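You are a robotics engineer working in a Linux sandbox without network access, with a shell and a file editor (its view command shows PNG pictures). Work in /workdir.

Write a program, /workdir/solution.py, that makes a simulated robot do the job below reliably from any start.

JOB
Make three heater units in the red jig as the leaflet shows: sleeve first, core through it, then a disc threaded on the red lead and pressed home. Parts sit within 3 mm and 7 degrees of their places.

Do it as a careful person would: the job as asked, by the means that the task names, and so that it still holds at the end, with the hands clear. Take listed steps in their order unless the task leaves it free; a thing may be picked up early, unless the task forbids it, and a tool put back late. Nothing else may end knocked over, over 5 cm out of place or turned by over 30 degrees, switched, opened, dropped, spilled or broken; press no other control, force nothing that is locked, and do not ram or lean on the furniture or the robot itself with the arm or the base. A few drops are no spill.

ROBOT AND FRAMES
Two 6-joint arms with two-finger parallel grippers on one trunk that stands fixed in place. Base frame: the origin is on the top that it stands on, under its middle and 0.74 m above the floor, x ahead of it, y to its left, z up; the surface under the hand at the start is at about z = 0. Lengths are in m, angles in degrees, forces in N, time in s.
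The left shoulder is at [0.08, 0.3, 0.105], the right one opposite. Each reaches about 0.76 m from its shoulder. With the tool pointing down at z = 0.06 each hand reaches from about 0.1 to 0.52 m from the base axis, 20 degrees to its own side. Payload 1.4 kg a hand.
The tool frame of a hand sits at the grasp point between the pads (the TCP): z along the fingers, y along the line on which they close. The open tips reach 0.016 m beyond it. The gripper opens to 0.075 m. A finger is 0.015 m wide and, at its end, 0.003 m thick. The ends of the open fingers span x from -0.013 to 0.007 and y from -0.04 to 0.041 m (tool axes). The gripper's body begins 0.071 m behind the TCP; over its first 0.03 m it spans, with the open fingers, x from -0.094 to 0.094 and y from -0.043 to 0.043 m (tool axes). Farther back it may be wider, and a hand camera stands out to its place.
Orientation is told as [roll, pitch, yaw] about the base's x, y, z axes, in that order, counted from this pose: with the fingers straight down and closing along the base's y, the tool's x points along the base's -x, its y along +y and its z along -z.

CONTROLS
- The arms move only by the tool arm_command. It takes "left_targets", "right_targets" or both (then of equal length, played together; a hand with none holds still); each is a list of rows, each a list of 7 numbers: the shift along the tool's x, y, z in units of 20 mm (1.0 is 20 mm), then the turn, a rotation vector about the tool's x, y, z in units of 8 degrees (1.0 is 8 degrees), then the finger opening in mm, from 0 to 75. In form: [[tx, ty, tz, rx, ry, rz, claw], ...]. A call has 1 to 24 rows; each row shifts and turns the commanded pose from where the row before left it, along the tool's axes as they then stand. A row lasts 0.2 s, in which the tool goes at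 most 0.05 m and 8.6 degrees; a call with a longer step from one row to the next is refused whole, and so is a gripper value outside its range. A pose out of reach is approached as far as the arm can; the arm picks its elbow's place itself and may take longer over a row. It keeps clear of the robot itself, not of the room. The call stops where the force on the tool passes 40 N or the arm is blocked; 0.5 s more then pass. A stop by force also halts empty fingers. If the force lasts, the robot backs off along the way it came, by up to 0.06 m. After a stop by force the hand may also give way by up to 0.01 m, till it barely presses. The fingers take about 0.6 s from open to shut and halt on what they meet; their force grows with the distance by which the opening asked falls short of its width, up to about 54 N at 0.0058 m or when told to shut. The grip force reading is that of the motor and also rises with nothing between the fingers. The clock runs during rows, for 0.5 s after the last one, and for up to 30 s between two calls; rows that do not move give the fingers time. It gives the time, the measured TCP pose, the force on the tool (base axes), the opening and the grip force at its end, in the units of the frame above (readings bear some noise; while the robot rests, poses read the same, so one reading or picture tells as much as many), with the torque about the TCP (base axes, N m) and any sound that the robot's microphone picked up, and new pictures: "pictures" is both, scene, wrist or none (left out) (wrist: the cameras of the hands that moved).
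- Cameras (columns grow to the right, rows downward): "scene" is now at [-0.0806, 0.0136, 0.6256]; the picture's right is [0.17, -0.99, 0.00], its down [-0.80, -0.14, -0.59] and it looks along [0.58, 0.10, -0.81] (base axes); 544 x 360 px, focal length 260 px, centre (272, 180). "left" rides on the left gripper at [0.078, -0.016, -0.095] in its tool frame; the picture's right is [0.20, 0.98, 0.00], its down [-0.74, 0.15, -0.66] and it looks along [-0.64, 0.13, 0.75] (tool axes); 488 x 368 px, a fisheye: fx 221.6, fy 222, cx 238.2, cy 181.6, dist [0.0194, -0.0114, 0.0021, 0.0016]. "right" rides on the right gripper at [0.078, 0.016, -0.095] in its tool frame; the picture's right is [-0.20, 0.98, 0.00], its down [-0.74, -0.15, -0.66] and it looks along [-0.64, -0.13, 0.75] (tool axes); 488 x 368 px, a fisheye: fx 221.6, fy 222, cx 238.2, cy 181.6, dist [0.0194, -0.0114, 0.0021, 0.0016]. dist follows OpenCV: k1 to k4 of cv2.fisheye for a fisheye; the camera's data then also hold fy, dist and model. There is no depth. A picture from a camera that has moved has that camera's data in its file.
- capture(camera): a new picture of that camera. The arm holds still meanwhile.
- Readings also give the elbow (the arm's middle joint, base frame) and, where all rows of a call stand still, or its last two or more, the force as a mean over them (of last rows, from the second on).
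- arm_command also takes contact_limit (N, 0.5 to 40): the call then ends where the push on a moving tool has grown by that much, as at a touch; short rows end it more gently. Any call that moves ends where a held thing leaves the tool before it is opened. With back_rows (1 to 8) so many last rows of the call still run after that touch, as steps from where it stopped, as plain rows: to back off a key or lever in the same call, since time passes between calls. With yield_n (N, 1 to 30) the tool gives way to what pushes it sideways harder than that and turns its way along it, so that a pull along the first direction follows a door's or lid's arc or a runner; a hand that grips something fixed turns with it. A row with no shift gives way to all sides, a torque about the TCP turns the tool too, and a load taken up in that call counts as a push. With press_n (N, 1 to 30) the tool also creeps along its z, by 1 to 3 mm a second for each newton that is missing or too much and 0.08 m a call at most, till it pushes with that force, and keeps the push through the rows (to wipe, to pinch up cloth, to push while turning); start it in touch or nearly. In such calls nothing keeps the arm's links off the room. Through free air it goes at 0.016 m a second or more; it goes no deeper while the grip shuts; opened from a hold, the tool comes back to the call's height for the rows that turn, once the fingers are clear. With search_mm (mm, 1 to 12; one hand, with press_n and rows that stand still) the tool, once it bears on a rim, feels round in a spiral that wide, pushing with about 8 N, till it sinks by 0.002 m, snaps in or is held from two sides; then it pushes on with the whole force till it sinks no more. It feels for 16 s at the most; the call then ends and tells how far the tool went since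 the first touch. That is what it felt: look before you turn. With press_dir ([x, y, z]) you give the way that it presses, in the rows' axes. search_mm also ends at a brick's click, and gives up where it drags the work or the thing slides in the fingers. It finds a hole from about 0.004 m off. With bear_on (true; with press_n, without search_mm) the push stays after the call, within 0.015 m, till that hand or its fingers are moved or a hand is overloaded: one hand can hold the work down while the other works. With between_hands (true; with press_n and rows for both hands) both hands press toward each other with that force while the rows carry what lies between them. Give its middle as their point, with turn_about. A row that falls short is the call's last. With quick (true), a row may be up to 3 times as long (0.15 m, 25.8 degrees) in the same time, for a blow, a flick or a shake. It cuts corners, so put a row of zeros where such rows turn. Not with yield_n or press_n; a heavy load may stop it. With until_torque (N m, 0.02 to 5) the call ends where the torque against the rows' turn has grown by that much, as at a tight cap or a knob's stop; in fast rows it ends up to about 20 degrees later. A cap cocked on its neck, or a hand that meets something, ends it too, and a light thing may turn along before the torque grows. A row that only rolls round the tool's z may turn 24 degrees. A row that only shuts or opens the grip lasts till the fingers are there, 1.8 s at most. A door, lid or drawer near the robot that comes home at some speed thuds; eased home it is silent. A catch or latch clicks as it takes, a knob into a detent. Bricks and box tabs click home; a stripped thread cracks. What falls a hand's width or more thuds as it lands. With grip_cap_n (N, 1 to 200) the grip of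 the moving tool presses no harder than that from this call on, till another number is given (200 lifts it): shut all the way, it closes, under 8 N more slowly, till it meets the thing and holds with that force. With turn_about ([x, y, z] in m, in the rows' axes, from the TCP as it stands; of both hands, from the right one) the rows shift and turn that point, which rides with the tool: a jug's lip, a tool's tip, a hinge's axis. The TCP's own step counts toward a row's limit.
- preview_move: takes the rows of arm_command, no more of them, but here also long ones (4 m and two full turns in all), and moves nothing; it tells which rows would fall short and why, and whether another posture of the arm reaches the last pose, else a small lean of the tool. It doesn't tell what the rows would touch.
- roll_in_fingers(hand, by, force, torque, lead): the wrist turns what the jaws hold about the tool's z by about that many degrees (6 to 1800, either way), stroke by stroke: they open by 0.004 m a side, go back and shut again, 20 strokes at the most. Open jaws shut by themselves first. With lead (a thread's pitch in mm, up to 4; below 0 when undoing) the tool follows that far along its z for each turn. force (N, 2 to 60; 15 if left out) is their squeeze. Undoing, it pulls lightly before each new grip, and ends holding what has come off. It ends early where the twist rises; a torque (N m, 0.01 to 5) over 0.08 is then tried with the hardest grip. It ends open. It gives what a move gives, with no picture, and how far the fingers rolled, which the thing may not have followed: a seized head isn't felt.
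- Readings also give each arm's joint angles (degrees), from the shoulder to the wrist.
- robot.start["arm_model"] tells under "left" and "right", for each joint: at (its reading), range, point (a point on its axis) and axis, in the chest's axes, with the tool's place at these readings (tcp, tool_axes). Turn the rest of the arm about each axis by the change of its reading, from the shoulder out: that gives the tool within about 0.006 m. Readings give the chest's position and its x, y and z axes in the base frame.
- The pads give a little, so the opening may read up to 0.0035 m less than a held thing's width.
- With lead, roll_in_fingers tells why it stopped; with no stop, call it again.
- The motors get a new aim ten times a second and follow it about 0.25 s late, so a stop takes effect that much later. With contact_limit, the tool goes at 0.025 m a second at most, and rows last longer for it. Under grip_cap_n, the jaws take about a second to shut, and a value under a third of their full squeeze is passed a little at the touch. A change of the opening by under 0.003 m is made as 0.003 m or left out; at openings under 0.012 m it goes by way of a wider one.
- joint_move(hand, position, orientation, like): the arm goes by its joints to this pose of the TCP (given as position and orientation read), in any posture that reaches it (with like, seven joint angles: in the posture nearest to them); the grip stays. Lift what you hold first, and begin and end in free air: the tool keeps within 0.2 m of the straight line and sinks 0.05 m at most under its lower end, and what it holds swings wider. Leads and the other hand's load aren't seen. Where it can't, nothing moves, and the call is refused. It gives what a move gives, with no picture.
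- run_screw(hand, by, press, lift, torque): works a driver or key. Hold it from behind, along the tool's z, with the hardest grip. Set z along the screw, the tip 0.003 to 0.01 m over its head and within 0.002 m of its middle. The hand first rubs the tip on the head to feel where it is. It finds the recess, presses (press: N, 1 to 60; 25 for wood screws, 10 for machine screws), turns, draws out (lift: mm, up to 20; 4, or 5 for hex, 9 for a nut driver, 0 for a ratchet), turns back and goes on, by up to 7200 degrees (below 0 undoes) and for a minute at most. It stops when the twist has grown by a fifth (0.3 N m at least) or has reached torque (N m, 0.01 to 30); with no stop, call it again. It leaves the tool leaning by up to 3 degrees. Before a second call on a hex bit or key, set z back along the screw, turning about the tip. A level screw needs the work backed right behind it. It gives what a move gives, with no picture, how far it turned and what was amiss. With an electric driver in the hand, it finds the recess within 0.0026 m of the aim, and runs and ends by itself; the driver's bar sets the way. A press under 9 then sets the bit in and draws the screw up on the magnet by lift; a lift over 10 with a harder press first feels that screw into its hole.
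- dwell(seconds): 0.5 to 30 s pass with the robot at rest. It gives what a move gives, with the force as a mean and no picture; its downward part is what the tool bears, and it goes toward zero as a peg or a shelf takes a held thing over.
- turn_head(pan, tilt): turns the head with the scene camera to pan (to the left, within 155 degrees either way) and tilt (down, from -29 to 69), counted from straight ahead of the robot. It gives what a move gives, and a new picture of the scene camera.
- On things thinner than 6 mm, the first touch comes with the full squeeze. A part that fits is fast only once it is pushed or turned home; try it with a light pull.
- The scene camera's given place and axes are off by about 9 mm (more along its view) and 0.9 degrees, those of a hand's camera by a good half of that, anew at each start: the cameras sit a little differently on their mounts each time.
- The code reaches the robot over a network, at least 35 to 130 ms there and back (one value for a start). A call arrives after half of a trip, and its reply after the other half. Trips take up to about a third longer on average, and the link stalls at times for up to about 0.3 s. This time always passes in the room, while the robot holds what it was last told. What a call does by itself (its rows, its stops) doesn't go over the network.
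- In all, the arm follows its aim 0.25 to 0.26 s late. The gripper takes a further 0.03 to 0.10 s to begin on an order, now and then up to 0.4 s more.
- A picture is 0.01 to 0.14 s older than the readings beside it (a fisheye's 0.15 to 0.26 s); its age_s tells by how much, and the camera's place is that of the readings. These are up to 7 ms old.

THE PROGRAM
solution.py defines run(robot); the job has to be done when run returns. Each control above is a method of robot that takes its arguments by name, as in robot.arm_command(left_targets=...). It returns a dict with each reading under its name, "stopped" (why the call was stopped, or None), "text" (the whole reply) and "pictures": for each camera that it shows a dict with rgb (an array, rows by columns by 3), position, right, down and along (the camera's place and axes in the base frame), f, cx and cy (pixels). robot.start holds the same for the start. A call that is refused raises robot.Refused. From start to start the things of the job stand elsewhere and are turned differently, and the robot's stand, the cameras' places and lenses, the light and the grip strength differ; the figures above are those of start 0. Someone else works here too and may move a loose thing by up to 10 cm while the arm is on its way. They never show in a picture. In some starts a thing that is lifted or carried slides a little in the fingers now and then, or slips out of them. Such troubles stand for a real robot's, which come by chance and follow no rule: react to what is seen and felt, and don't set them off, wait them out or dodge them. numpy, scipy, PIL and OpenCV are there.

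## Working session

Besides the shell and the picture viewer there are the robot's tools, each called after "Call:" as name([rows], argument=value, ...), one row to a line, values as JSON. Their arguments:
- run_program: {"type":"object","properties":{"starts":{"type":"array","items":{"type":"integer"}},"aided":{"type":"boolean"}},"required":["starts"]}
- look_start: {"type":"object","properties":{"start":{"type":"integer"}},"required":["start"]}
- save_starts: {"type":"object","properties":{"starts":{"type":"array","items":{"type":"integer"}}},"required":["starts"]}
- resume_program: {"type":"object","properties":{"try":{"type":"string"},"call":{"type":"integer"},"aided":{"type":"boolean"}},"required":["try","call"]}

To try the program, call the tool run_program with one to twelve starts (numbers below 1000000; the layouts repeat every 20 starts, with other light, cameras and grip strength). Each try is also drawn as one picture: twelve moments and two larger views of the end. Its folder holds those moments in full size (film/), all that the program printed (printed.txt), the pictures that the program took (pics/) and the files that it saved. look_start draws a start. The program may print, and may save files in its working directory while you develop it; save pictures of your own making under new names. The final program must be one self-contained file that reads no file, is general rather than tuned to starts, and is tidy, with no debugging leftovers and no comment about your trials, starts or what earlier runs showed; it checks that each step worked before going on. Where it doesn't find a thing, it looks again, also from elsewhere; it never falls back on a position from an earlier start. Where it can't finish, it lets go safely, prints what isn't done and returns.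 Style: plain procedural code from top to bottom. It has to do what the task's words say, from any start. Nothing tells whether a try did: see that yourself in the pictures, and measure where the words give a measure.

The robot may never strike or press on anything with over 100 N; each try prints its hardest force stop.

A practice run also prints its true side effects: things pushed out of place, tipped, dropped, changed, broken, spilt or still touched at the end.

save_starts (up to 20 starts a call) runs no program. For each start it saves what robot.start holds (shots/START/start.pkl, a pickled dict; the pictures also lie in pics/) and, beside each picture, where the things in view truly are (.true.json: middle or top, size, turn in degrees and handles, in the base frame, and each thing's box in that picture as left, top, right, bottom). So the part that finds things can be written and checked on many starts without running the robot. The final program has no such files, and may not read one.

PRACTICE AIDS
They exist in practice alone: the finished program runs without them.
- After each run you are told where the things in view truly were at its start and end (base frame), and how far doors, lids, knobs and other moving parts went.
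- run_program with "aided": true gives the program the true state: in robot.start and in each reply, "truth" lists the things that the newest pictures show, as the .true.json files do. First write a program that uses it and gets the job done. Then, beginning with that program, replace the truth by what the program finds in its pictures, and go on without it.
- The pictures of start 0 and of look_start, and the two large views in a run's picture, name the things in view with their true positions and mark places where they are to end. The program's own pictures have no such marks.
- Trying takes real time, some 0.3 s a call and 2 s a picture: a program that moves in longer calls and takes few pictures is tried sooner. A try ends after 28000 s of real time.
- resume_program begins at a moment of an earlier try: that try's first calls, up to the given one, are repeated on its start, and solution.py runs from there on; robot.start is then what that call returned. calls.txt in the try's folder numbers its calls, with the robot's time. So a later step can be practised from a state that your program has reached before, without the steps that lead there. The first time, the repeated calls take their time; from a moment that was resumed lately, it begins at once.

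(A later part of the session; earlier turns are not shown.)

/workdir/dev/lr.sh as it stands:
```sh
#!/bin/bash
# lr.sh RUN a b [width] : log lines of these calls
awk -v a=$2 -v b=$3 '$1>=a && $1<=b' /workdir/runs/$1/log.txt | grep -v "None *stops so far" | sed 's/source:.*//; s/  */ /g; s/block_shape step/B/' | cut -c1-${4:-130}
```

```bash
cd /workdir/dev; cat src/f_plan.py src/k_run.py
```

```text
# ---------------------------------------------------------------- choosing a grip

# The hand in the tool frame: as points of fingers, body and camera, and as balls (place and radius).
HAND_POINTS = MM * np.vstack([
    [[x, side * y, z] for side in (-1, 1) for x, y, z in (
        (6, 19, 10), (6, 24, -10), (-28, 19, -10), (6, 33, -32), (-45, 22, -30), (6, 43, -55), (-55, 36, -55))],
    list(itertools.product((-50, -25, 0, 25, 50), (-50, -25, 0, 25, 50), (-71,))),
    list(itertools.product((64, 94), (-30, 0, 30), (-78, -112))),
    list(itertools.product((-98,), (-30, 0, 30), (-55,)))])
HAND_BALLS = MM * np.array([[20, 0, -125, 36], [-19, 0, -54, 49], [-44.5, 0, -166, 60]])

# A lying part is taken with the fingers leaning back; a quarter turn then brings it upright at this lean.
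# The hand has room for that only if the part lies on top of a block.
SLANT = 48.0


def grip_pose(kind, place, yaw, lean):
    """The tool's pose that holds an upright part whose lower end is at place."""
    axes = hand_axes(yaw, lean)
    fingertip = place + KINDS[kind]["grip"] * UP - about_z(yaw)[..., 0] * 5 * MM * (1 - lean / 45)
    return frame(axes, fingertip - axes @ TIP_CORNERS[0])


def lying_grip_pose(kind, part, yaw, lean):
    """The tool's pose that holds a lying part, with the fingertips just clear of what it lies on."""
    corners = TIP_CORNERS @ hand_axes(0.0, lean).T
    fingertip = np.array([corners[:, 0].mean(), 0.0, corners[:, 2].min() + KINDS[kind]["width"] / 2 - 0.8 * MM])
    pinch = part[..., :3, 3] + KINDS[kind]["lying grip"] * part[..., :3, 2]
    return frame(hand_axes(yaw, lean), pinch - about_z(yaw) @ fingertip)


def socket(name, index, height=0.0):
    """The pose of a hole of the jig or of a holder, this high above the block's top."""
    pitch = JIG_PITCH if name == "jig" else HOLDER_PITCH
    return PLACES[name] @ frame(None, [(index - 1) * pitch, 0.0, height])


def gap_to_robot(hand, poses):
    """How far the hand stays from its own arm, from the other one and from the scene camera's pole."""
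    balls = np.vstack([HAND_BALLS, np.r_[HANDS[hand]["mount"][:3, 3], 0.023]])
    centres = apply(poses, balls[:, :3])
    _, shoulder, elbow = arm_shape(hand, poses)
    other = HANDS[hand]["base"] * [1, -1, 1]
    gaps = []
    for foot, head, radius in ((shoulder * [1, 1, 0], shoulder, 0.04), (shoulder, elbow, 0.03),
                               (other, other + 0.4 * UP, 0.05), (0 * UP, 0.6 * UP, 0.035)):
        offsets, length = centres - foot[..., None, :], (head - foot)[..., None, :]
        share = np.clip((offsets * length).sum(-1) / (length ** 2).sum(-1), 0, 1)
        gaps.append((np.linalg.norm(offsets - share[..., None] * length, axis=-1) - balls[:, 3]).min(-1) - radius)
    return np.min(gaps, axis=0)


def standing_tops():
    """The tops of the parts that stand in the holders and in the jig."""
    tops = [apply(pose, length * UP) for kind, length in (("sleeve", SLEEVE_LENGTH), ("core", CORE_LENGTH))
            for pose in STOCK[kind] if not is_lying(pose)]
    tops += [socket("jig", k, STANDING[count])[:3, 3] for k, count in enumerate(UNITS) if count]
    return np.reshape(tops, (-1, 3))


def gap_to_parts(poses, place):
    """How far the hand stays from the tops of the standing parts, other than the one at place."""
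    tops = standing_tops()
    offsets = apply(poses, HAND_POINTS)[:, :, None] - tops[np.linalg.norm((tops - place)[:, :2], axis=1) > 8 * MM]
    gaps = np.hypot(np.linalg.norm(offsets[..., :2], axis=-1), 1.5 * np.maximum(offsets[..., 2], 0))
    return gaps.min(axis=(1, 2), initial=1.0)


def crowding(kind, poses, place):
    """The cost of coming close to the table, the blocks or the discs other than at place, with the open hand."""
    y = KINDS[kind]["opening"] / 2 / MM + 3
    tips = MM * np.array([[x, side * y, z] for side in (-1, 1) for x, z in ((6, 16), (-8, 13), (-17, 3))])
    points = apply(poses, np.vstack([tips, HAND_POINTS]))
    things = [(np.abs(outside(name, points)) - 6 * MM if name == "tray" else outside(name, points), size[3])
              for name, size in BLOCKS.items()]
    things += [(np.linalg.norm((points - disc[:3, 3])[..., :2], axis=-1) - DISC_RADIUS, disc[2, 3] + DISC_HEIGHT)
               for disc in STOCK["disc"] if np.linalg.norm((disc[:3, 3] - place)[:2]) > 0.02]
    gap = np.min([np.maximum(beside, 3 * (points[..., 2] - top) + 0.012) for beside, top in things], axis=(0, 2))
    under_table = points[..., 2].min(axis=1) < -4 * MM
    return np.maximum(0, 0.012 - gap) / (1.5 * MM) + np.maximum(0, -gap) / (0.2 * MM) + 100.0 * under_table


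def stand_costs(hand, poses, place, lift):
    """How awkward each of these poses is for holding a part at place and for raising it from there."""
    aims = as_command(hand, poses)
    every = np.array([poses, aims, shifted(aims, lift * UP)])
    room = arm_shape(hand, every[1:])[0].min(axis=0)
    robot_gap, part_gap = gap_to_robot(hand, every).min(axis=0), gap_to_parts(poses, place)
    twist = wrapped(bearing(poses[:, :3, 1]) - 90 - bearing(poses[:, :3, 3] - HANDS[hand]["base"]))
    costs = (np.maximum(0, 14 - room) ** 2 / 20 + (twist / 60) ** 2
             + (np.maximum(0, 0.030 - robot_gap) / (6 * MM)) ** 2 + np.maximum(0, 0.032 - part_gap) / (1.5 * MM)
             + 100.0 * ((room < 2) | (robot_gap < 3 * MM) | (part_gap < 0.016)))
    for other, pose in TROUBLES:
        alike = (poses[:, :3, :3] * pose[:3, :3]).sum(axis=(1, 2)) > 1 + 2 * np.cos(np.radians(22))
        costs += 5.0 * (other == hand) * alike * (apart(poses, pose) < 0.025)
    return costs


def holder_of(kind, part):
    """The name of the holder in which this part stands, or None if it is loose."""
    name = kind + " holder"
    held = name in PLACES and outside(name, part[:3, 3]) < 0 and part[2, 3] < PLACES[name][2, 3] - 8 * MM
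    return name if held and not is_lying(part) else None


def holder_hole(kind, part):
    return min(range(3), key=lambda k: apart(socket(kind + " holder", k), part))


def best_stand(hand, kind, pose, lean, block, lift):
    """The best yaw for holding a part that stands at pose, in a hole of this block or loose, and its cost."""
    turns = np.arange(-180.0, 180.0, 10.0)
    yaws = bearing(pose[:3, 0]) + turns
    poses = grip_pose(kind, pose[:3, 3], yaws, lean)
    costs = stand_costs(hand, poses, pose[:3, 3], lift)
    if block:
        costs += 2.0 * np.cos(np.radians(yaws - bearing(PLACES[block][:3, 0]))) ** 2
    else:
        costs += crowding(kind, poses, pose[:3, 3])
    if kind == "core":
        costs += np.minimum((wrapped(turns, 90) / 15) ** 2, 3 if block == "jig" else np.inf)
    return yaws[np.argmin(costs)], costs.min()


def seat_stands(hand, kind, holes, lean):
    facts = KINDS[kind]
    return [best_stand(hand, kind, socket("jig", hole, facts["seat"]), lean, "jig", facts["depth"] + 0.02)
            for hole in holes]


def plan_grip(kind, holes):
    """Shares the upright parts in stock out among the holes. Returns the grip for the most awkward pair, or None."""
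    sources, best = [source for source in STOCK[kind] if not is_lying(source)], {}
    for hand, lean in itertools.product(HANDS, range(0, 46, 5)):
        picks = [best_stand(hand, kind, source, lean, holder_of(kind, source), KINDS[kind]["lift"])
                 for source in sources]
        sets = seat_stands(hand, kind, holes, lean)
        for i, j in itertools.product(range(len(picks)), range(len(sets))):
            cost = picks[i][1] + sets[j][1] + ((lean - 18) / 12) ** 2 + 0.5 * (not HANDS[hand]["busy"])
            if (i, j) not in best or cost < best[i, j]["cost"]:
                best[i, j] = {"cost": cost, "hand": hand, "source": sources[i], "pick": (picks[i][0], lean),
                              "hole": holes[j], "set": (sets[j][0], lean)}
    costs = np.reshape([grip["cost"] for grip in best.values()], (-1, len(holes)))
    grips = [best[pair] for pair in zip(*linear_sum_assignment(costs)) if best[pair]["cost"] < 100]
    return max(grips, key=lambda grip: grip["cost"], default=None)


def low_costs(hand, kind, poses):
    """How awkward these poses down at the table are. The wrist has to stay where the blocks show there is room."""
    corners = np.vstack([apply(PLACES[name], CORNERS * size[:3] / 2) for name, size in BLOCKS.items()])
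    wrists = apply(poses, HAND_BALLS[2:, :3])[:, 0]
    beyond = (wrists[:, :2] > corners[:, :2].max(axis=0)).any(axis=1) | (wrists[:, 1] < corners[:, 1].min() - 0.1)
    at_other_arm = np.linalg.norm((wrists - HANDS[hand]["base"] * [1, -1, 1])[:, :2], axis=1) < 0.23
    return stand_costs(hand, poses, 0 * UP, 0.04) + crowding(kind, poses, 0 * UP) + 100.0 * (beyond | at_other_arm)


def plan_raising(kind, holes, parts, extra=0.0):
    """The best grip for swinging a part upright that lies in one of these ways, each with an extra cost."""
    grips, yaws = [], bearing(parts[:, :3, 2])
    for hand in HANDS:
        costs = low_costs(hand, kind, lying_grip_pose(kind, parts, yaws, SLANT - 90)) + extra
        k = np.argmin(costs)
        grips += [{"cost": costs[k] + cost, "hand": hand, "source": parts[k], "pick": (yaws[k], SLANT - 90),
                   "hole": hole, "set": (yaw, SLANT), "way": k}
                  for hole, (yaw, cost) in zip(holes, seat_stands(hand, kind, holes, SLANT))]
    return min(grips, key=lambda grip: grip["cost"])


def plan_lying(kind, holes, part):
    """The grip that swings a lying part upright, or else one that only shifts it to a better place, or None."""
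    turns = np.array([0.0, 180.0] if kind == "sleeve" else [0.0])
    ways = loose_pose(kind, np.tile(foot_of(kind, part), (len(turns), 1)), bearing(part[:3, 2]) + turns)
    raising, grips = plan_raising(kind, holes, ways), []
    turns = np.arange(-180.0, 180.0, 10.0)
    yaws = bearing(part[:3, 2]) + turns
    for hand, lean in itertools.product(HANDS, range(-10, 36, 5)):
        costs = low_costs(hand, kind, lying_grip_pose(kind, part, yaws, lean)) + (wrapped(turns, 180) / 15) ** 2
        grips.append({"cost": costs.min() + (lean / 12) ** 2 + 20, "hand": hand, "source": part,
                      "pick": (yaws[np.argmin(costs)], lean)})
    return min((grip for grip in [raising] + grips if grip["cost"] < 100), key=lambda g: g["cost"], default=None)
# ---------------------------------------------------------------- the job

def add_part(kind, holes, setbacks):
    """Fetches one part and fits it at one of these holes. Returns False if there is none to be had."""
    if len(STOCK[kind]) < len(holes):
        take_stock(kind)
    if len(STOCK[kind]) < (len(holes) if setbacks else 1) and setbacks < 9:
        STOCK[kind] += find_stray(kind)
    grip = choose_grip(kind, holes)
    if grip is None:
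        return False
    hand, held = grip["hand"], pick(kind, grip)
    if held is None:
        TROUBLES.append((hand, at_source(kind, grip, grip["source"])))
        STOCK[kind] = []
        return True
    if "hole" not in grip:
        lay_down(kind, grip, held, holes)
        let_go(hand, kind)
        return True
    home = set_in(kind, grip, held)
    if not home and holding(hand, kind):
        TROUBLES.append((hand, at_seat(kind, grip)))
        lay_down(kind, grip, held, holes)
    let_go(hand, kind)
    if kind == "core":
        TURNS[grip["hole"]] = grip["set"][0] - bearing(PLACES["jig"][:3, 0])
    if (kind != "disc" or home or press_loose_disc(grip)) and is_seated(hand, kind, grip["hole"]):
        UNITS[grip["hole"]] += 1
    return True


def make_units():
    for hand in HANDS:
        if not find_mount(hand):
            print(f"The {hand} camera doesn't make out its fingers; its given place has to do.")
    if not find_things():
        print("The jig, the holders or the tray can't be found.")
        return
    for count, kind in enumerate(KINDS):
        for attempt in range(14):
            holes = [hole for hole in range(3) if UNITS[hole] == count]
            if not holes or not add_part(kind, holes, setbacks=attempt - UNITS.count(count + 1)):
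                break
    use(None)


def run(robot):
    for record in (PLACES, TURNS, TROUBLES):
        record.clear()
    LINK.update(robot=robot, reply=robot.start, heard="")
    UNITS[:] = [0, 0, 0]
    STOCK.update(sleeve=[], core=[], disc=[])
    for hand, side in (("left", 1), ("right", -1)):
        HANDS[hand] = {"base": np.array([0.06, 0.3 * side, 0.0]), "aim": reading(hand), "busy": True,
                       "opening": 0.075, "tilt": np.eye(3), "lag": np.zeros(3),
                       "mount": inverse(reading(hand)) @ take_picture(hand)["eye"]}
    try:
        make_units()
    except robot.Refused as refusal:
        print("The robot refused to go on:", refusal)
    for hole, count in enumerate(UNITS):
        print(f"Unit {hole + 1} " + ("is done." if count == 3 else f"lacks: {', '.join(list(KINDS)[count:])}."))
```

```bash
cd /workdir/dev; cat src/a_head.py src/b_motion.py
```

```text
"""Makes three heater units in the red jig: sleeves, then cores, then discs pressed home.

The scene camera only tells roughly where things are. Each pick and each fit is steered by the
hand's own camera, which matches the known outlines of the jig, holders, tray and parts to the
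edges in its picture. Lengths are in metres and angles in degrees, unless noted.
"""
import itertools

import cv2
import numpy as np
from scipy import ndimage
from scipy.optimize import linear_sum_assignment
from scipy.spatial.transform import Rotation

# ---------------------------------------------------------------- sizes

MM = 0.001
UP = np.array([0.0, 0.0, 1.0])
FINGERS_DOWN = np.diag([-1.0, 1.0, -1.0])
CORNERS = np.array([[1, 1, 0], [-1, 1, 0], [-1, -1, 0], [1, -1, 0]])

# Length, width, height of the side face, and height of the top above the table.
BLOCKS = {
    "jig": (0.170, 0.0554, 0.014, 0.032),
    "sleeve holder": (0.160, 0.048, 0.016, 0.016),
    "core holder": (0.160, 0.048, 0.026, 0.026),
    "tray": (0.170, 0.200, 0.0, 0.016),
}
FLOOR = 0.004
JIG_PITCH = 0.055
HOLDER_PITCH = 0.052
SLEEVE_LENGTH, SLEEVE_RADIUS = 0.030, 0.003
PIN_LENGTH, PIN_RADIUS = 0.043, 0.00165
COLLAR_HEIGHT, COLLAR_WIDTH = 0.010, 0.0086
CORE_LENGTH, LEAD_END, LEAD_RADIUS = 0.085, 0.0818, 0.0008
DISC_HEIGHT, DISC_RADIUS = 0.0073, 0.01225

# How far a unit stands out of the jig with none, one, two and three of its parts.
STANDING = (0.0, 0.014, 0.057, 0.057)

# For each kind of part: its width between the pads, the opening for taking it, the fingertips' height
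# above its lower end, the height to come from, the lift that frees it, its lower end's height above
# the jig's top when seated, how far it goes in, and how far off it still finds its way. For a part that
# has fallen: how far from its lower end its middle is, and where the fingertips take it when it lies.
KINDS = {
    "sleeve": {"width": 0.006, "opening": 0.026, "grip": 0.021, "hover": 0.045, "lift": 0.030,
               "seat": -0.016, "depth": 0.016, "play": 0.0010, "middle": 0.015, "lying grip": 0.020},
    "core": {"width": 0.009, "opening": 0.030, "grip": 0.041, "hover": 0.060, "lift": 0.050,
             "seat": -0.028, "depth": 0.042, "play": 0.0013, "middle": 0.048, "lying grip": 0.045},
    "disc": {"width": 0.025, "opening": 0.040, "grip": 0.0012, "hover": 0.045, "lift": 0.025,
             "seat": 0.025, "depth": 0.032, "play": 0.0020, "middle": 0.0},
}

# Corners of one finger in the tool frame, with y counted from its pad.
FINGER = MM * np.array([
    [6.2, 1.0, 16.3], [6.7, 3.1, 13.0], [6.6, 7.4, -10.5], [6.3, 26.1, -55.0],
    [-5.9, -0.4, 14.7], [-42.4, 1.9, -25.0], [6.5, 0.0, -10.0],
    [6.5, 0.0, -70.0], [6.5, 28.0, -70.0], [-60.0, 0.0, -60.0], [-60.0, 28.0, -70.0]])
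TIP_CORNERS = FINGER[[0, 4]] * [1, 0, 1]

# What the program knows at each moment; run() fills these.
LINK = {}
HANDS = {}
PLACES = {}
STOCK = {}
UNITS = []
TURNS = {}
TROUBLES = []


# ---------------------------------------------------------------- frames

def frame(turn=None, place=None):
    """A pose, or a stack of poses, from its rotation and its place."""
    turn = np.eye(3) if turn is None else turn
    pose = np.tile(np.eye(4), turn.shape[:-2] + (1, 1))
    pose[..., :3, :3] = turn
    pose[..., :3, 3] = 0.0 if place is None else place
    return pose


def inverse(pose):
    return frame(pose[:3, :3].T, -pose[:3, :3].T @ pose[:3, 3])


def apply(pose, points):
    return np.asarray(points) @ np.swapaxes(pose[..., :3, :3], -1, -2) + (
        pose[..., None, :3, 3] if pose.ndim > 2 else pose[:3, 3])


def shifted(pose, by):
    return frame(pose[..., :3, :3], pose[..., :3, 3] + by)


def turn_by(vector):
    """Rotation matrix of a rotation vector in radians."""
    return Rotation.from_rotvec(vector).as_matrix()


def nudge(steps):
    """Poses of small steps, each a shift and a rotation vector."""
    return frame(turn_by(steps[..., 3:]), steps[..., :3])


def step_of(pose):
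    return np.r_[pose[:3, 3], Rotation.from_matrix(pose[:3, :3]).as_rotvec()]


def about_z(angle):
    return turn_by(np.radians(angle)[..., None] * UP)


def about_y(angle):
    return turn_by(np.radians(angle)[..., None] * [0, 1, 0])


def unit(vectors):
    return vectors / (np.linalg.norm(vectors, axis=-1, keepdims=True) + 1e-12)


def apart(a, b):
    """The level distance between the places of two poses."""
    return np.linalg.norm((a - b)[..., :2, 3], axis=-1)


def bearing(vector):
    return np.degrees(np.arctan2(vector[..., 1], vector[..., 0]))


def wrapped(angle, period=360.0):
    return (angle + period / 2) % period - period / 2


def turn_onto(a, b):
    """The shortest rotation that takes direction a to direction b."""
    axis = np.cross(a, b)
    return turn_by(unit(axis) * np.arctan2(np.linalg.norm(axis), a @ b))


def hand_axes(yaw, lean):
    """Tool axes with a level closing line, the fingers leaning forward toward the bearing yaw."""
    return about_z(yaw) @ about_y(-lean) @ FINGERS_DOWN


def spread(shift_mm, turn_deg):
    """Standard deviations of a pose, along and about its own axes."""
    return np.r_[np.broadcast_to(shift_mm, 3) * MM, np.radians(np.broadcast_to(turn_deg, 3))]


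# ---------------------------------------------------------------- arm motion

TRAVEL_HEIGHT = 0.17
TOUCH = 3.5


def reading(hand):
    """The tool's pose as the motors tell it."""
    reply = LINK["reply"]
    turn = Rotation.from_euler("xyz", reply[hand + "_orientation"], degrees=True).as_matrix()
    return frame(turn @ FINGERS_DOWN, reply[hand + "_position"])


def force_on(hand):
    return np.array(LINK["reply"][hand + "_force"])


def arm_turn(hand, place):
    return about_z(bearing(place - HANDS[hand]["base"]))


def tilt_error(hand, place):
    """The rotation from the read to the true tool axes. It swings round with the arm."""
    swing = arm_turn(hand, place)
    return swing @ HANDS[hand]["tilt"] @ np.swapaxes(swing, -1, -2)


def tool_pose(hand):
    read = reading(hand)
    return frame(tilt_error(hand, read[:3, 3]) @ read[:3, :3], read[:3, 3])


def as_command(hand, pose):
    place = pose[..., :3, 3]
    return frame(np.swapaxes(tilt_error(hand, place), -1, -2) @ pose[..., :3, :3], place)


def arm_shape(hand, poses):
    """For these tool poses: how far the tightest joint stays from its limit, the shoulder and the elbow."""
    x_axis, y_axis, z_axis, place = (poses[..., :3, k] for k in range(4))
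    wrist = place - 0.0445 * x_axis - 0.166 * z_axis - HANDS[hand]["base"]
    out = unit(wrist * [1, 1, 0])
    pitch = np.arctan2((z_axis * out).sum(-1), z_axis[..., 2])
    far = (wrist * out).sum(-1) - 0.0742 * np.sin(pitch) - 0.02
    high = wrist[..., 2] - 0.0742 * np.cos(pitch) - 0.105
    upper, fore = 0.264, 0.2523
    bend = np.arccos(np.clip((far ** 2 + high ** 2 - upper ** 2 - fore ** 2) / (2 * upper * fore), -1, 1))
    lift = np.arctan2(far, high) - np.arctan2(fore * np.sin(bend), upper + fore * np.cos(bend))
    wrist_pitch = wrapped(np.degrees(pitch - lift - bend) - 13.75)
    level_x = unit(np.cross(np.cross(UP, out), z_axis))
    roll = np.degrees(np.arctan2((y_axis * level_x).sum(-1), (x_axis * level_x).sum(-1)))
    bend = np.degrees(bend)
    room = np.minimum.reduce([0.6 * (bend - 12), 158 - bend, 88 - np.abs(wrist_pitch), 118 - np.abs(roll)])
    shoulder = HANDS[hand]["base"] + 0.02 * out + 0.105 * UP
    return room, shoulder, shoulder + upper * (np.sin(lift)[..., None] * out + np.cos(lift)[..., None] * UP)


def within_reach(hand, pose):
    """The pose, leaned outward as little as the arm needs to get there."""
    axis = -arm_turn(hand, pose[:3, 3])[:, 1]
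    options = frame(turn_by(np.radians(np.arange(0, 61, 2))[:, None] * axis) @ pose[:3, :3], pose[:3, 3])
    room = arm_shape(hand, options)[0]
    return options[np.argmax(room >= min(4.0, room.max()))]


def rows_between(start, poses, opening, stride):
    rows = []
    for end in poses:
        step = step_of(inverse(start) @ end)
        count = int(max(np.linalg.norm(step[:3]) / stride, np.linalg.norm(step[3:]) / (4 * stride))) + 1
        for k in range(count):
            shift = turn_by(step[3:] * k / count).T @ step[:3] / count
            rows.append([*map(float, shift / 0.02), *map(float, np.degrees(step[3:]) / count / 8), opening / MM])
        start = end
    return rows


def command(hand, poses=(), opening=None, stride=0.03, pause=0):
    """Runs the aim through these poses. Returns False if the arm was stopped on the way."""
    state = HANDS[hand]
    if opening is not None:
        state["opening"] = float(opening)
    rows = rows_between(state["aim"], poses, state["opening"], stride)
    rows += [[0.0] * 6 + [state["opening"] / MM]] * pause
    if len(poses):
        state["aim"] = poses[-1]
    for k in range(0, len(rows), 24):
        reply = LINK["reply"] = LINK["robot"].arm_command(**{hand + "_targets": rows[k:k + 24]}, pictures="none")
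        LINK["heard"] += reply["text"].partition("heard:")[2].partition("\n")[0]
        if "left the tool" in reply["text"]:
            LINK["last seen"] = reading(hand)[:3, 3]
        if reply["stopped"] or "commanded pose is now" in reply["text"]:
            state["aim"] = reading(hand)
            return False
    if np.linalg.norm(force_on(hand)) < TOUCH:
        lag = np.clip((reading(hand) - state["aim"])[:3, 3], -6 * MM, 6 * MM)
        state["lag"] = 0.3 * state["lag"] + 0.7 * lag
    return True


def move(hand, pose, stride=0.03):
    """A short straight move, aimed off by as much as the soft joints lag behind hereabouts."""
    return command(hand, [shifted(as_command(hand, pose), -HANDS[hand]["lag"])], stride=stride)


def route(hand, start, goal):
    """Poses that lead up from start, across at travel height clear of the arm's base, and down to goal."""
    base = HANDS[hand]["base"]
    angles = [Rotation.from_matrix(arm_turn(hand, end[:3, 3]).T @ end[:3, :3] @ FINGERS_DOWN).as_euler("ZYX")
              for end in (start, goal)]
    tops = [np.r_[end[:2, 3], max(end[2, 3], TRAVEL_HEIGHT)] for end in (start, goal)]
    nearest = min(np.linalg.norm((top - base)[:2]) for top in tops)
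    poses = [shifted(start, t * (tops[0] - start[:3, 3])) for t in (0.25, 0.5, 0.75)]
    for t in np.linspace(0, 1, 9):
        place = tops[0] + t * (tops[1] - tops[0])
        out = (place - base) * [1, 1, 0]
        least = min(0.22, nearest + 0.3 * t * (1 - t))
        place = place + unit(out) * max(0.0, least - np.linalg.norm(out))
        turn = Rotation.from_euler("ZYX", angles[0] + t * (angles[1] - angles[0])).as_matrix()
        poses.append(frame(arm_turn(hand, place) @ turn @ FINGERS_DOWN, place))
    poses += [shifted(goal, t * (tops[1] - goal[:3, 3])) for t in (0.75, 0.5, 0.25, 0.0)]
    return [within_reach(hand, pose) for pose in poses]


def preview(hand, poses):
    """What the robot says of running the aim through these poses."""
    rows = rows_between(HANDS[hand]["aim"], poses, HANDS[hand]["opening"], 10.0)
    return LINK["robot"].preview_move(**{hand + "_targets": rows})["text"]


def travel(hand, goal, opening=None):
    """Brings the tool to a far pose. Returns False if it didn't get there."""
    goal = within_reach(hand, as_command(hand, goal))
    for _ in range(2):
        poses = route(hand, HANDS[hand]["aim"], goal)
        if "robot's body" in preview(hand, poses):
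            break
        if command(hand, poses, opening, pause=1):
            return True
        if LINK["reply"]["stopped"]:
            break
    return False


def settle(hand, pose, within=0.5 * MM):
    """Brings the tool to the pose against the joints' friction. Returns False if it was stopped."""
    for _ in range(6):
        if not move(hand, pose, stride=0.008):
            return False
        if np.linalg.norm((pose - reading(hand))[:3, 3] * [1, 1, 0.5]) < within:
            break
    return True


def set_fingers(hand, opening):
    command(hand, opening=opening, pause=4)
    return LINK["reply"][hand + "_opening"]


def lower(hand, depth, step=1.5 * MM, limit=TOUCH):
    """Lowers the tool step by step, giving way sideways. Returns True once it bears on something."""
    count = int(np.ceil(depth / step))
    for _ in range(count):
        sideways = force_on(hand) * [1, 1, 0]
        give = unit(sideways) * np.clip(np.linalg.norm(sideways) - 2, 0, 3) * 0.25 * MM
        if not command(hand, [shifted(HANDS[hand]["aim"], give - depth / count * UP)]):
            return True
        if force_on(hand)[2] > limit and command(hand, pause=3) and force_on(hand)[2] > limit - 0.5:
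            return True
    return False


def rise(hand, height):
    """Raises the tool straight up from where it really is."""
    start = frame(HANDS[hand]["aim"][:3, :3], reading(hand)[:3, 3] - HANDS[hand]["lag"])
    poses = [within_reach(hand, shifted(start, t * height * UP)) for t in (0.0, 0.25, 0.5, 0.75, 1.0)]
    return command(hand, poses, stride=0.008)
```

```bash
cd /workdir/dev; cat src/h_pick.py src/i_set.py
```

```text
# ---------------------------------------------------------------- taking a part

def at_source(kind, grip, part, height=0.0):
    if is_lying(part):
        return lying_grip_pose(kind, shifted(part, height * UP), *grip["pick"])
    return grip_pose(kind, part[:3, 3] + height * UP, *grip["pick"])


def at_seat(kind, grip, height=0.0):
    return grip_pose(kind, socket("jig", grip["hole"], KINDS[kind]["seat"] + height)[:3, 3], *grip["set"])


def can_reach(hand, pose):
    use(hand)
    goal = as_command(hand, pose)
    return "every row is in reach" in preview(hand, route(hand, HANDS[hand]["aim"], goal)[:-1] + [goal])


def choose_grip(kind, holes):
    """The best way of bringing a part in stock to one of these holes that the arm can really do."""
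    lying = [part for part in STOCK[kind] if is_lying(part)]
    for _ in range(8):
        grip = (plan_lying(kind, holes, lying[0]) if lying else None) or plan_grip(kind, holes)
        if grip is None:
            return None
        stands = [at_source(kind, grip, grip["source"])] + ([at_seat(kind, grip)] if "hole" in grip else [])
        refused = [(grip["hand"], pose) for pose in stands if not can_reach(grip["hand"], pose)]
        if not refused:
            return grip
        TROUBLES.extend(refused)
    return None


def reach_into_holder(kind, grip):
    """Brings the open fingers round a part in its holder. Returns the part's pose, or None if it is gone."""
    hand, name = grip["hand"], kind + " holder"
    index = holder_hole(kind, grip["source"])
    view = look(hand)
    part = in_holder(view, kind, index) if sight_block(hand, view, name) else None
    if part is None or apart(part, grip["source"]) > 0.035:
        return None
    inside = inverse(PLACES[name]) @ part
    move(hand, within_reach(hand, at_source(kind, grip, part, KINDS[kind]["hover"])))
    for height in (0.012, 0.0, 0.0, 0.0):
        if not settle(hand, at_source(kind, grip, part, height), within=0.8 * MM):
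            return None
        if not sight_block(hand, look(hand), name, close=True):
            return None
        part = PLACES[name] @ inside
        miss = np.linalg.norm((at_source(kind, grip, part) - tool_pose(hand))[:3, 3])
        if miss < 1.3 * MM:
            break
    return part if miss < 3 * MM else None


def reach_round(kind, grip):
    """Brings the open fingers round a loose part. A light touch on what it rests on tells its height."""
    hand, part = grip["hand"], grip["source"]
    block = block_under(foot_of(kind, part))
    if block not in (None, "tray"):
        inside = inverse(PLACES[block]) @ part
        if sight_block(hand, look(hand), block):
            part = PLACES[block] @ inside
            settle(hand, at_source(kind, grip, part, KINDS[kind]["hover"]), within=3 * MM)
    for doubt, height in (((15, 15, 2.5), 0.018), ((2, 2, 1), 0.012)):
        part = refind(look(hand), kind, part, doubt)
        if part is None:
            return None
        settle(hand, at_source(kind, grip, part, height), within=MM)
    if not lower(hand, 0.03 + (0.0 if is_lying(part) else KINDS[kind]["grip"]), 2 * MM):
        return None
    view = look(hand)
    part = along_ray(view, part, foot_of(kind, part), apply(view["tool"], TIP_CORNERS)[:, 2].min())
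    for doubt in ((3, 3, 0.05), (1.5, 1.5, 0.05)):
        part = refind(view, kind, part, doubt)
        if part is None:
            return None
        settle(hand, at_source(kind, grip, part), within=0.6 * MM)
        view = look(hand)
    return part


def along_ray(view, pose, place, height):
    """The pose, slid along the camera's line of sight through place, until that is at this height."""
    ray = place - view["eye"][:3, 3]
    return shifted(pose, ray * (height - place[2]) / ray[2])


def holding(hand, kind):
    width = KINDS[kind]["width"]
    return max(width - 4.5 * MM, 2.5 * MM) < LINK["reply"][hand + "_opening"] < width + 2 * MM


def pinch_height(kind):
    return KINDS[kind]["grip"] + 4 * MM


def between_pads(kind, pose):
    """A part's pose in the tool frame once the pads have centred and straightened it."""
    pinch = pinch_height(kind)
    axis = unit(pose[:3, 2] * [1, 0, 1])
    turn = np.c_[np.cross([0, 1, 0], axis), [0, 1, 0], axis]
    return frame(turn, apply(pose, pinch * UP) * [1, 0, 1] - pinch * axis)


def pick(kind, grip):
    """Takes the part and lifts it. Returns its pose in the tool frame, or None."""
    hand, facts = grip["hand"], KINDS[kind]
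    LINK["last seen"] = foot_of(kind, grip["source"])
    if not travel(hand, at_source(kind, grip, grip["source"], facts["hover"]), opening=facts["opening"]):
        return None
    part = (reach_into_holder if holder_of(kind, grip["source"]) else reach_round)(kind, grip)
    if part is None:
        return None
    held = between_pads(kind, inverse(tool_pose(hand)) @ part)
    set_fingers(hand, 0.0)
    if holding(hand, kind):
        rise(hand, facts["lift"])
    if not holding(hand, kind):
        set_fingers(hand, facts["opening"])
        return None
    taken = foot_of(kind, grip["source"])
    STOCK[kind] = [pose for pose in STOCK[kind] if np.linalg.norm(foot_of(kind, pose) - taken) > MM]
    grip["source"] = part
    return held
# ---------------------------------------------------------------- fitting a part

# Where each try aims, ahead of and beside the place that the camera gives, in units of the part's play.
# A part that was swung upright sits a little forward in the fingers.
TRIES = np.array([[0, 0, 0], [0, 0, 0], [-1, 0, 0], [1, 0, 0], [0, 1, 0], [0, -1, 0], [-2, 0, 0], [2, 0, 0]])
TRIES_RAISED = np.array([[-0.7, 0, 0], [-1.7, 0, 0], [0.4, 0, 0]])


def see_seated(view, kind, hole, slack=0.2):
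    """Fits a part at its seat in the jig, with this much doubt in mm about its height."""
    seat = KINDS[kind]["seat"]
    sunk = {"sleeve": MM - seat, "core": PIN_LENGTH, "disc": 0.0}[kind]
    lean = 2.5 if kind == "disc" else 1.2
    doubt = spread((0.5, 0.5, slack), (lean, lean, 12 if kind == "core" else 1))
    guess = socket("jig", hole, seat) @ frame(about_z(TURNS.get(hole, 0.0)))
    return see_part(view, kind, guess, doubt, sunk, pivot=-seat)


def find_mouth(view, kind, hole):
    """Where the part's lower end has to go in, in the jig's frame."""
    mouth = socket("jig", hole, KINDS[kind]["seat"] + KINDS[kind]["depth"])[:3, 3]
    if kind != "sleeve":
        below, length = ("sleeve", SLEEVE_LENGTH) if kind == "core" else ("core", CORE_LENGTH)
        pose, report = see_seated(view, below, hole)
        if report["share"] > 0.5:
            mouth = apply(pose, length * UP)
    return apply(inverse(PLACES["jig"]), mouth)


def over(grip, held, place, by=0.0):
    """The tool's pose that holds the part upright with its lower end at this place of the jig, plus by."""
    axes = hand_axes(*grip["set"])
    turn = turn_onto(axes @ held[:3, 2], UP) @ axes
    return frame(turn, apply(PLACES["jig"], place) + by - turn @ held[:3, 3])


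def look_at_jig(hand):
    view = look(hand)
    sight_block(hand, view, "jig", close=True)
    return view


def see_held_disc(view, held):
    """The disc's pose in the tool frame as this picture shows it."""
    pose, report = see_part(view, "disc", view["tool"] @ held, spread((0.4, 0.6, 2), (1.5, 6, 1)), pivot=5 * MM)
    return inverse(view["tool"]) @ pose if report["share"] > 0.5 else held


def see_touching(view, kind, held):
    """The pose in the tool frame of a sleeve or core whose lower end touches the jig's top."""
    part = view["tool"] @ held
    seen, report = fit([view], end_shape(kind), part, spread((0.01, 1.2, 4), (1, 0.01, 0.01)), blurs=(3, 2, 1.5, 1))
    if report["share"] < 0.45:
        return held
    found = frame(part[:3, :3], along_ray(view, seen, seen[:3, 3], PLACES["jig"][2, 3] - 0.3 * MM)[:3, 3])
    pinch = apply(inverse(found) @ part, pinch_height(kind) * UP)
    swung = pinch[0] - np.clip(pinch[0], -5 * MM, 5 * MM)
    lean = see_lean(view, kind, found, np.degrees(np.arctan2(swung, pinch[2])))
    if abs(lean) > (5.0 if kind == "sleeve" else 2.0):
        found = found @ frame(about_y(lean))
    return inverse(view["tool"]) @ found


def feel_held(kind, grip, held, mouth):
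    """Touches a sleeve or core down beside its hole. There one picture tells just where its end is."""
    hand, aside = grip["hand"], PLACES["jig"][:3, :3].T @ about_z(grip["set"][0])[:, 1]
    spot = (mouth + 0.013 * aside * (-1 if aside @ mouth > 0 else 1)) * [1, 1, 0]
    move(hand, over(grip, held, spot, (mouth[2] + 0.010) * UP), stride=0.012)
    move(hand, over(grip, held, spot, 0.007 * UP), stride=0.008)
    if lower(hand, 0.018):
        held = see_touching(look_at_jig(hand), kind, held)
    rise(hand, mouth[2] + 0.010)
    return held


def insert(kind, grip, held, mouth, offset):
    """One try at the mouth. Returns the height over the jig's top that the part's lower end gets down to."""
    hand = grip["hand"]
    move(hand, over(grip, held, mouth, offset + 0.010 * UP), stride=0.012)
    for gap in (0.005, 0.003, 0.003, 0.003):
        settle(hand, over(grip, held, mouth, offset + gap * UP))
        look_at_jig(hand)
        if gap < 0.004 and apart(tool_pose(hand), over(grip, held, mouth, offset)) < 0.6 * MM:
            break
    if holding(hand, kind) and not lower(hand, 0.009, limit=5.0):
        lower(hand, KINDS[kind]["depth"], 2.5 * MM, 8.0)
    return apply(inverse(PLACES["jig"]) @ look_at_jig(hand)["tool"], held[:3, 3])[2]


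def hover(grip, held, mouth):
    """Holds the part well above the mouth until two pictures agree on the jig. Returns the last one, or None."""
    hand = grip["hand"]
    for _ in range(4):
        before, view = PLACES["jig"], look(hand)
        if sight_block(hand, view, "jig") and np.linalg.norm((PLACES["jig"] - before)[:3, 3]) < 3 * MM:
            return view
        settle(hand, within_reach(hand, over(grip, held, mouth, 0.025 * UP)), within=2 * MM)
    return None


def press_home(hand):
    """Pushes the held disc down its lead. Returns True once it has snapped home."""
    for _ in range(12):
        if "snap" in LINK["heard"] or not command(hand, [shifted(HANDS[hand]["aim"], -2 * MM * UP)]):
            break
    return "snap" in LINK["heard"]


def set_in(kind, grip, held):
    """Puts the held part into its place. Returns True once it has gone all the way home."""
    hand, hole, facts = grip["hand"], grip["hole"], KINDS[kind]
    mouth = apply(inverse(PLACES["jig"]), socket("jig", hole, facts["seat"] + facts["depth"])[:3, 3])
    LINK["heard"] = ""
    if not travel(hand, over(grip, held, mouth, 0.032 * UP)):
        return False
    raised = is_lying(grip["source"])
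    for offset in facts["play"] * (TRIES_RAISED if raised else TRIES):
        view = hover(grip, held, mouth)
        if view is None or not holding(hand, kind):
            return False
        mouth = find_mouth(view, kind, hole)
        if not raised:
            held = see_held_disc(view, held) if kind == "disc" else feel_held(kind, grip, held, mouth)
        height = insert(kind, grip, held, mouth, about_z(grip["set"][0]) @ offset)
        if not holding(hand, kind):
            return "snap" in LINK["heard"]
        if kind == "disc" and ("snap" in LINK["heard"] or height < facts["seat"] + 0.010 and press_home(hand)):
            return True
        if kind != "disc" and height < facts["seat"] + 0.006:
            return True
        rise(hand, mouth[2] - height + 0.028)
        if kind == "disc" and height < facts["seat"] + 0.010:
            break
    return False


def press_loose_disc(grip):
    """If the disc has slipped onto its lead, the fingertips press it home. Returns True once it has snapped."""
    hand = grip["hand"]
    travel(hand, at_seat("disc", grip, 0.05))
    view = look(hand)
    if not sight_block(hand, view, "jig"):
        return False
    if refind(view, "disc", socket("jig", grip["hole"], KINDS["disc"]["seat"] + 3 * MM), (5.5, 5.5, 3)) is None:
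        return False
    set_fingers(hand, 0.014)
    settle(hand, at_seat("disc", grip, DISC_HEIGHT + 0.014), within=MM)
    home = lower(hand, 0.02) and press_home(hand)
    rise(hand, 0.06)
    return home


def let_go(hand, kind):
    move(hand, tool_pose(hand))
    set_fingers(hand, KINDS[kind]["opening"])
    rise(hand, 0.06)


def place_to_lay(kind, grip, held, holes):
    """A block's name, a spot on its top and the tool's pose there. A lying part is to be easy to swing up again."""
    hand, source = grip["hand"], grip["source"]
    names, along, turns = zip(*itertools.product(("sleeve holder", "core holder", "jig"),
                                                 np.arange(-0.065, 0.066, 0.013), np.arange(0.0, 360.0, 15.0)))
    spots = np.array([np.r_[apply(PLACES[name], [x, 0, 0])[:2], floor_on(name)] for name, x in zip(names, along)])
    moves = frame(about_z(np.array(turns)), spots)
    poses = moves @ shifted(at_source(kind, grip, source), -foot_of(kind, source))
    to_holes = np.min([apart(moves, socket("jig", hole)) for hole in range(3)], axis=0)
    costs = low_costs(hand, kind, poses) + 100.0 * (to_holes < 0.02)
    way = plan_raising(kind, holes, poses @ held, costs)["way"] if is_lying(source) else np.argmin(costs)
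    return names[way], np.array([along[way], 0.0, 0.0]), shifted(poses[way], -spots[way])


def lay_down(kind, grip, held, holes):
    """Puts the held part down gently on top of a block."""
    hand = grip["hand"]
    name, spot, pose = place_to_lay(kind, grip, held, holes)
    travel(hand, shifted(pose, apply(PLACES[name], spot) + 0.05 * UP))
    for height in (0.025, 0.008):
        sight_block(hand, look(hand), name)
        settle(hand, shifted(pose, apply(PLACES[name], spot) + height * UP), within=2 * MM)
    LINK["last seen"] = apply(PLACES[name], spot)
    if holding(hand, kind):
        lower(hand, 0.03, 2 * MM)


def is_seated(hand, kind, hole):
    """Looks whether the part sits at its place, from where the hand is and then from two other sides."""
    for turn in (None, 30, -30):
        view = look(hand) if turn is None else look_down_on(hand, socket("jig", hole)[:3, 3], turn)
        if sight_block(hand, view, "jig"):
            pose, report = see_seated(view, kind, hole, 0.2 if kind == "disc" else 1.5)
            seat = socket("jig", hole, KINDS[kind]["seat"])
            if report["share"] > 0.65 and abs(pose - seat)[2, 3] < 2 * MM and apart(pose, seat) < 5 * MM:
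                return True
    return False
```

```bash
cd /workdir/dev; ./lr.sh 023_start265 556 570 260 | head -50
```

```text
556 586.3 . left 4 lag [1.2 3.2 3.34] [0.1 -0.2 -0.1] 0.0399 0.1
557 588.7 . left 9 lag [2.7 2.03 2.74] [-1 1 -0.1] 0.0399 0.1
557 588.7 > is_seated left disc 1
558 588.7 fit pic558 B [0.67 0.82 1.26] [1.93 0.7 0.39] sh 0.80 seen 1.00 sw -0.14 sc 96
558 588.7 fit pic558 B [-1.34 2.8 -2.64] [ 1.93 0.68 -0. ] sh 0.80 seen 1.00 sw -0.14 sc 96
558 588.7 fit pic558 disc step [ 0.56 -0.43 0.05] [ 2.31 3.11 -0.02] sh 0.89 seen 1.00 sw 0.20 sc 54
558 588.7 < is_seated True
558 588.7 > choose_grip disc [2]
558 588.7 < choose_grip {cost:0.6234 hand:left 
558 588.7 > pick disc {cost:0.6234 hand:left 
559 594.9 . left 24 lag [ 2.74 2.14 106.33] [-0.4 -0.2 -0.6] 0.0399 0
560 596.5 . left 5 lag [2.74 3.74 1.83] [-0.5 -0.5 1.2] 0.0399 0
561 596.5 fit pic561 disc step [-1.53 2.26 -2.72] [-0.13 -0.38 0.02] sh 0.90 seen 1.00 sw 0.16 sc 57
562 598.0 . left 4 lag [3.67 2.72 3.03] [0.4 -0.3 1.3] 0.0399 0
563 598.7 . left 1 lag [3.33 2.38 2.33] [-0.4 0.2 0.7] 0.0399 0.1
564 598.7 fit pic564 disc step [0. 0. 0.] [0. 0. 0.] sh 0.00 seen 1.00 sw 0.30 sc -34
564 598.7 > take_stock disc
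564 598.7 > survey left tray
565 603.7 . left 21 lag [2.99 2.17 3.3 ] [0.8 0.8 0.5] 0.0399 0.1
566 603.7 spot tray [<118.0 486.0 16.0|y-90.0 z0.0,0.0> 0.6846]
566 603.7 < survey pic566
566 603.7 fit pic566 disc step [ 0.33 -2. -1.42] [ 0.24 1.08 -0.06] sh 0.84 seen 0.71 sw 0.20 sc 36
566 603.7 > choose_grip disc [2]
566 603.7 PREVIEW left hand would fall short: row 15, 16 (row 15: the arm would meet the robot's body; short by 0.009 m and 0.0 degrees; no clear posture reac
566 603.7 PREVIEW left hand would fall short: row 15, 16 (row 15: the arm would meet the robot's body; short by 0.009 m and 0.0 degrees; no clear posture reac
566 603.7 PREVIEW left hand would fall short: row 15, 16 (row 15: the arm would meet the robot's body; short by 0.012 m and 0.0 degrees; no clear posture reac
566 603.7 PREVIEW left hand would fall short: row 15, 16 (row 15: the arm would meet the robot's body; short by 0.009 m and 0.0 degrees; no clear posture reac
566 603.7 PREVIEW left hand would fall short: row 15, 16 (row 15: the arm would meet the robot's body; short by 0.012 m and 0.0 degrees; no clear posture reac
566 603.7 PREVIEW left hand would fall short: row 15, 16 (row 15: the arm would meet the robot's body; short by 0.012 m and 2.0 degrees; no clear posture reac
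566 603.7 PREVIEW left hand would fall short: row 15, 16 (row 15: the arm would meet the robot's body; short by 0.009 m and 0.0 degrees; no clear posture reac
566 603.7 PREVIEW left hand would fall short: row 15, 16 (row 15: the arm would meet the robot's body; short by 0.012 m and 0.0 degrees; no clear posture reac
567 609.4 . left 17 lag [3.25 1.98 2. ] [0.5 0.9 -0.9] 0.0399 0
567 609.4 END {jig:<179.2 243.0 29.3|y-90.0 z-0.0,-0.0> tray:<118.0 486.0 16.0|y-90.0 z0.0,0.0> sleeve holder:<125.9 31.8 10.8|y-102.4 z-0.0,-0.0> core holder:<360.8 91.9 16.0|y-99.8 z0.0,0.0>} [[-4.1 -4.33 0.13] [2.09 3.92 0.03]]
```

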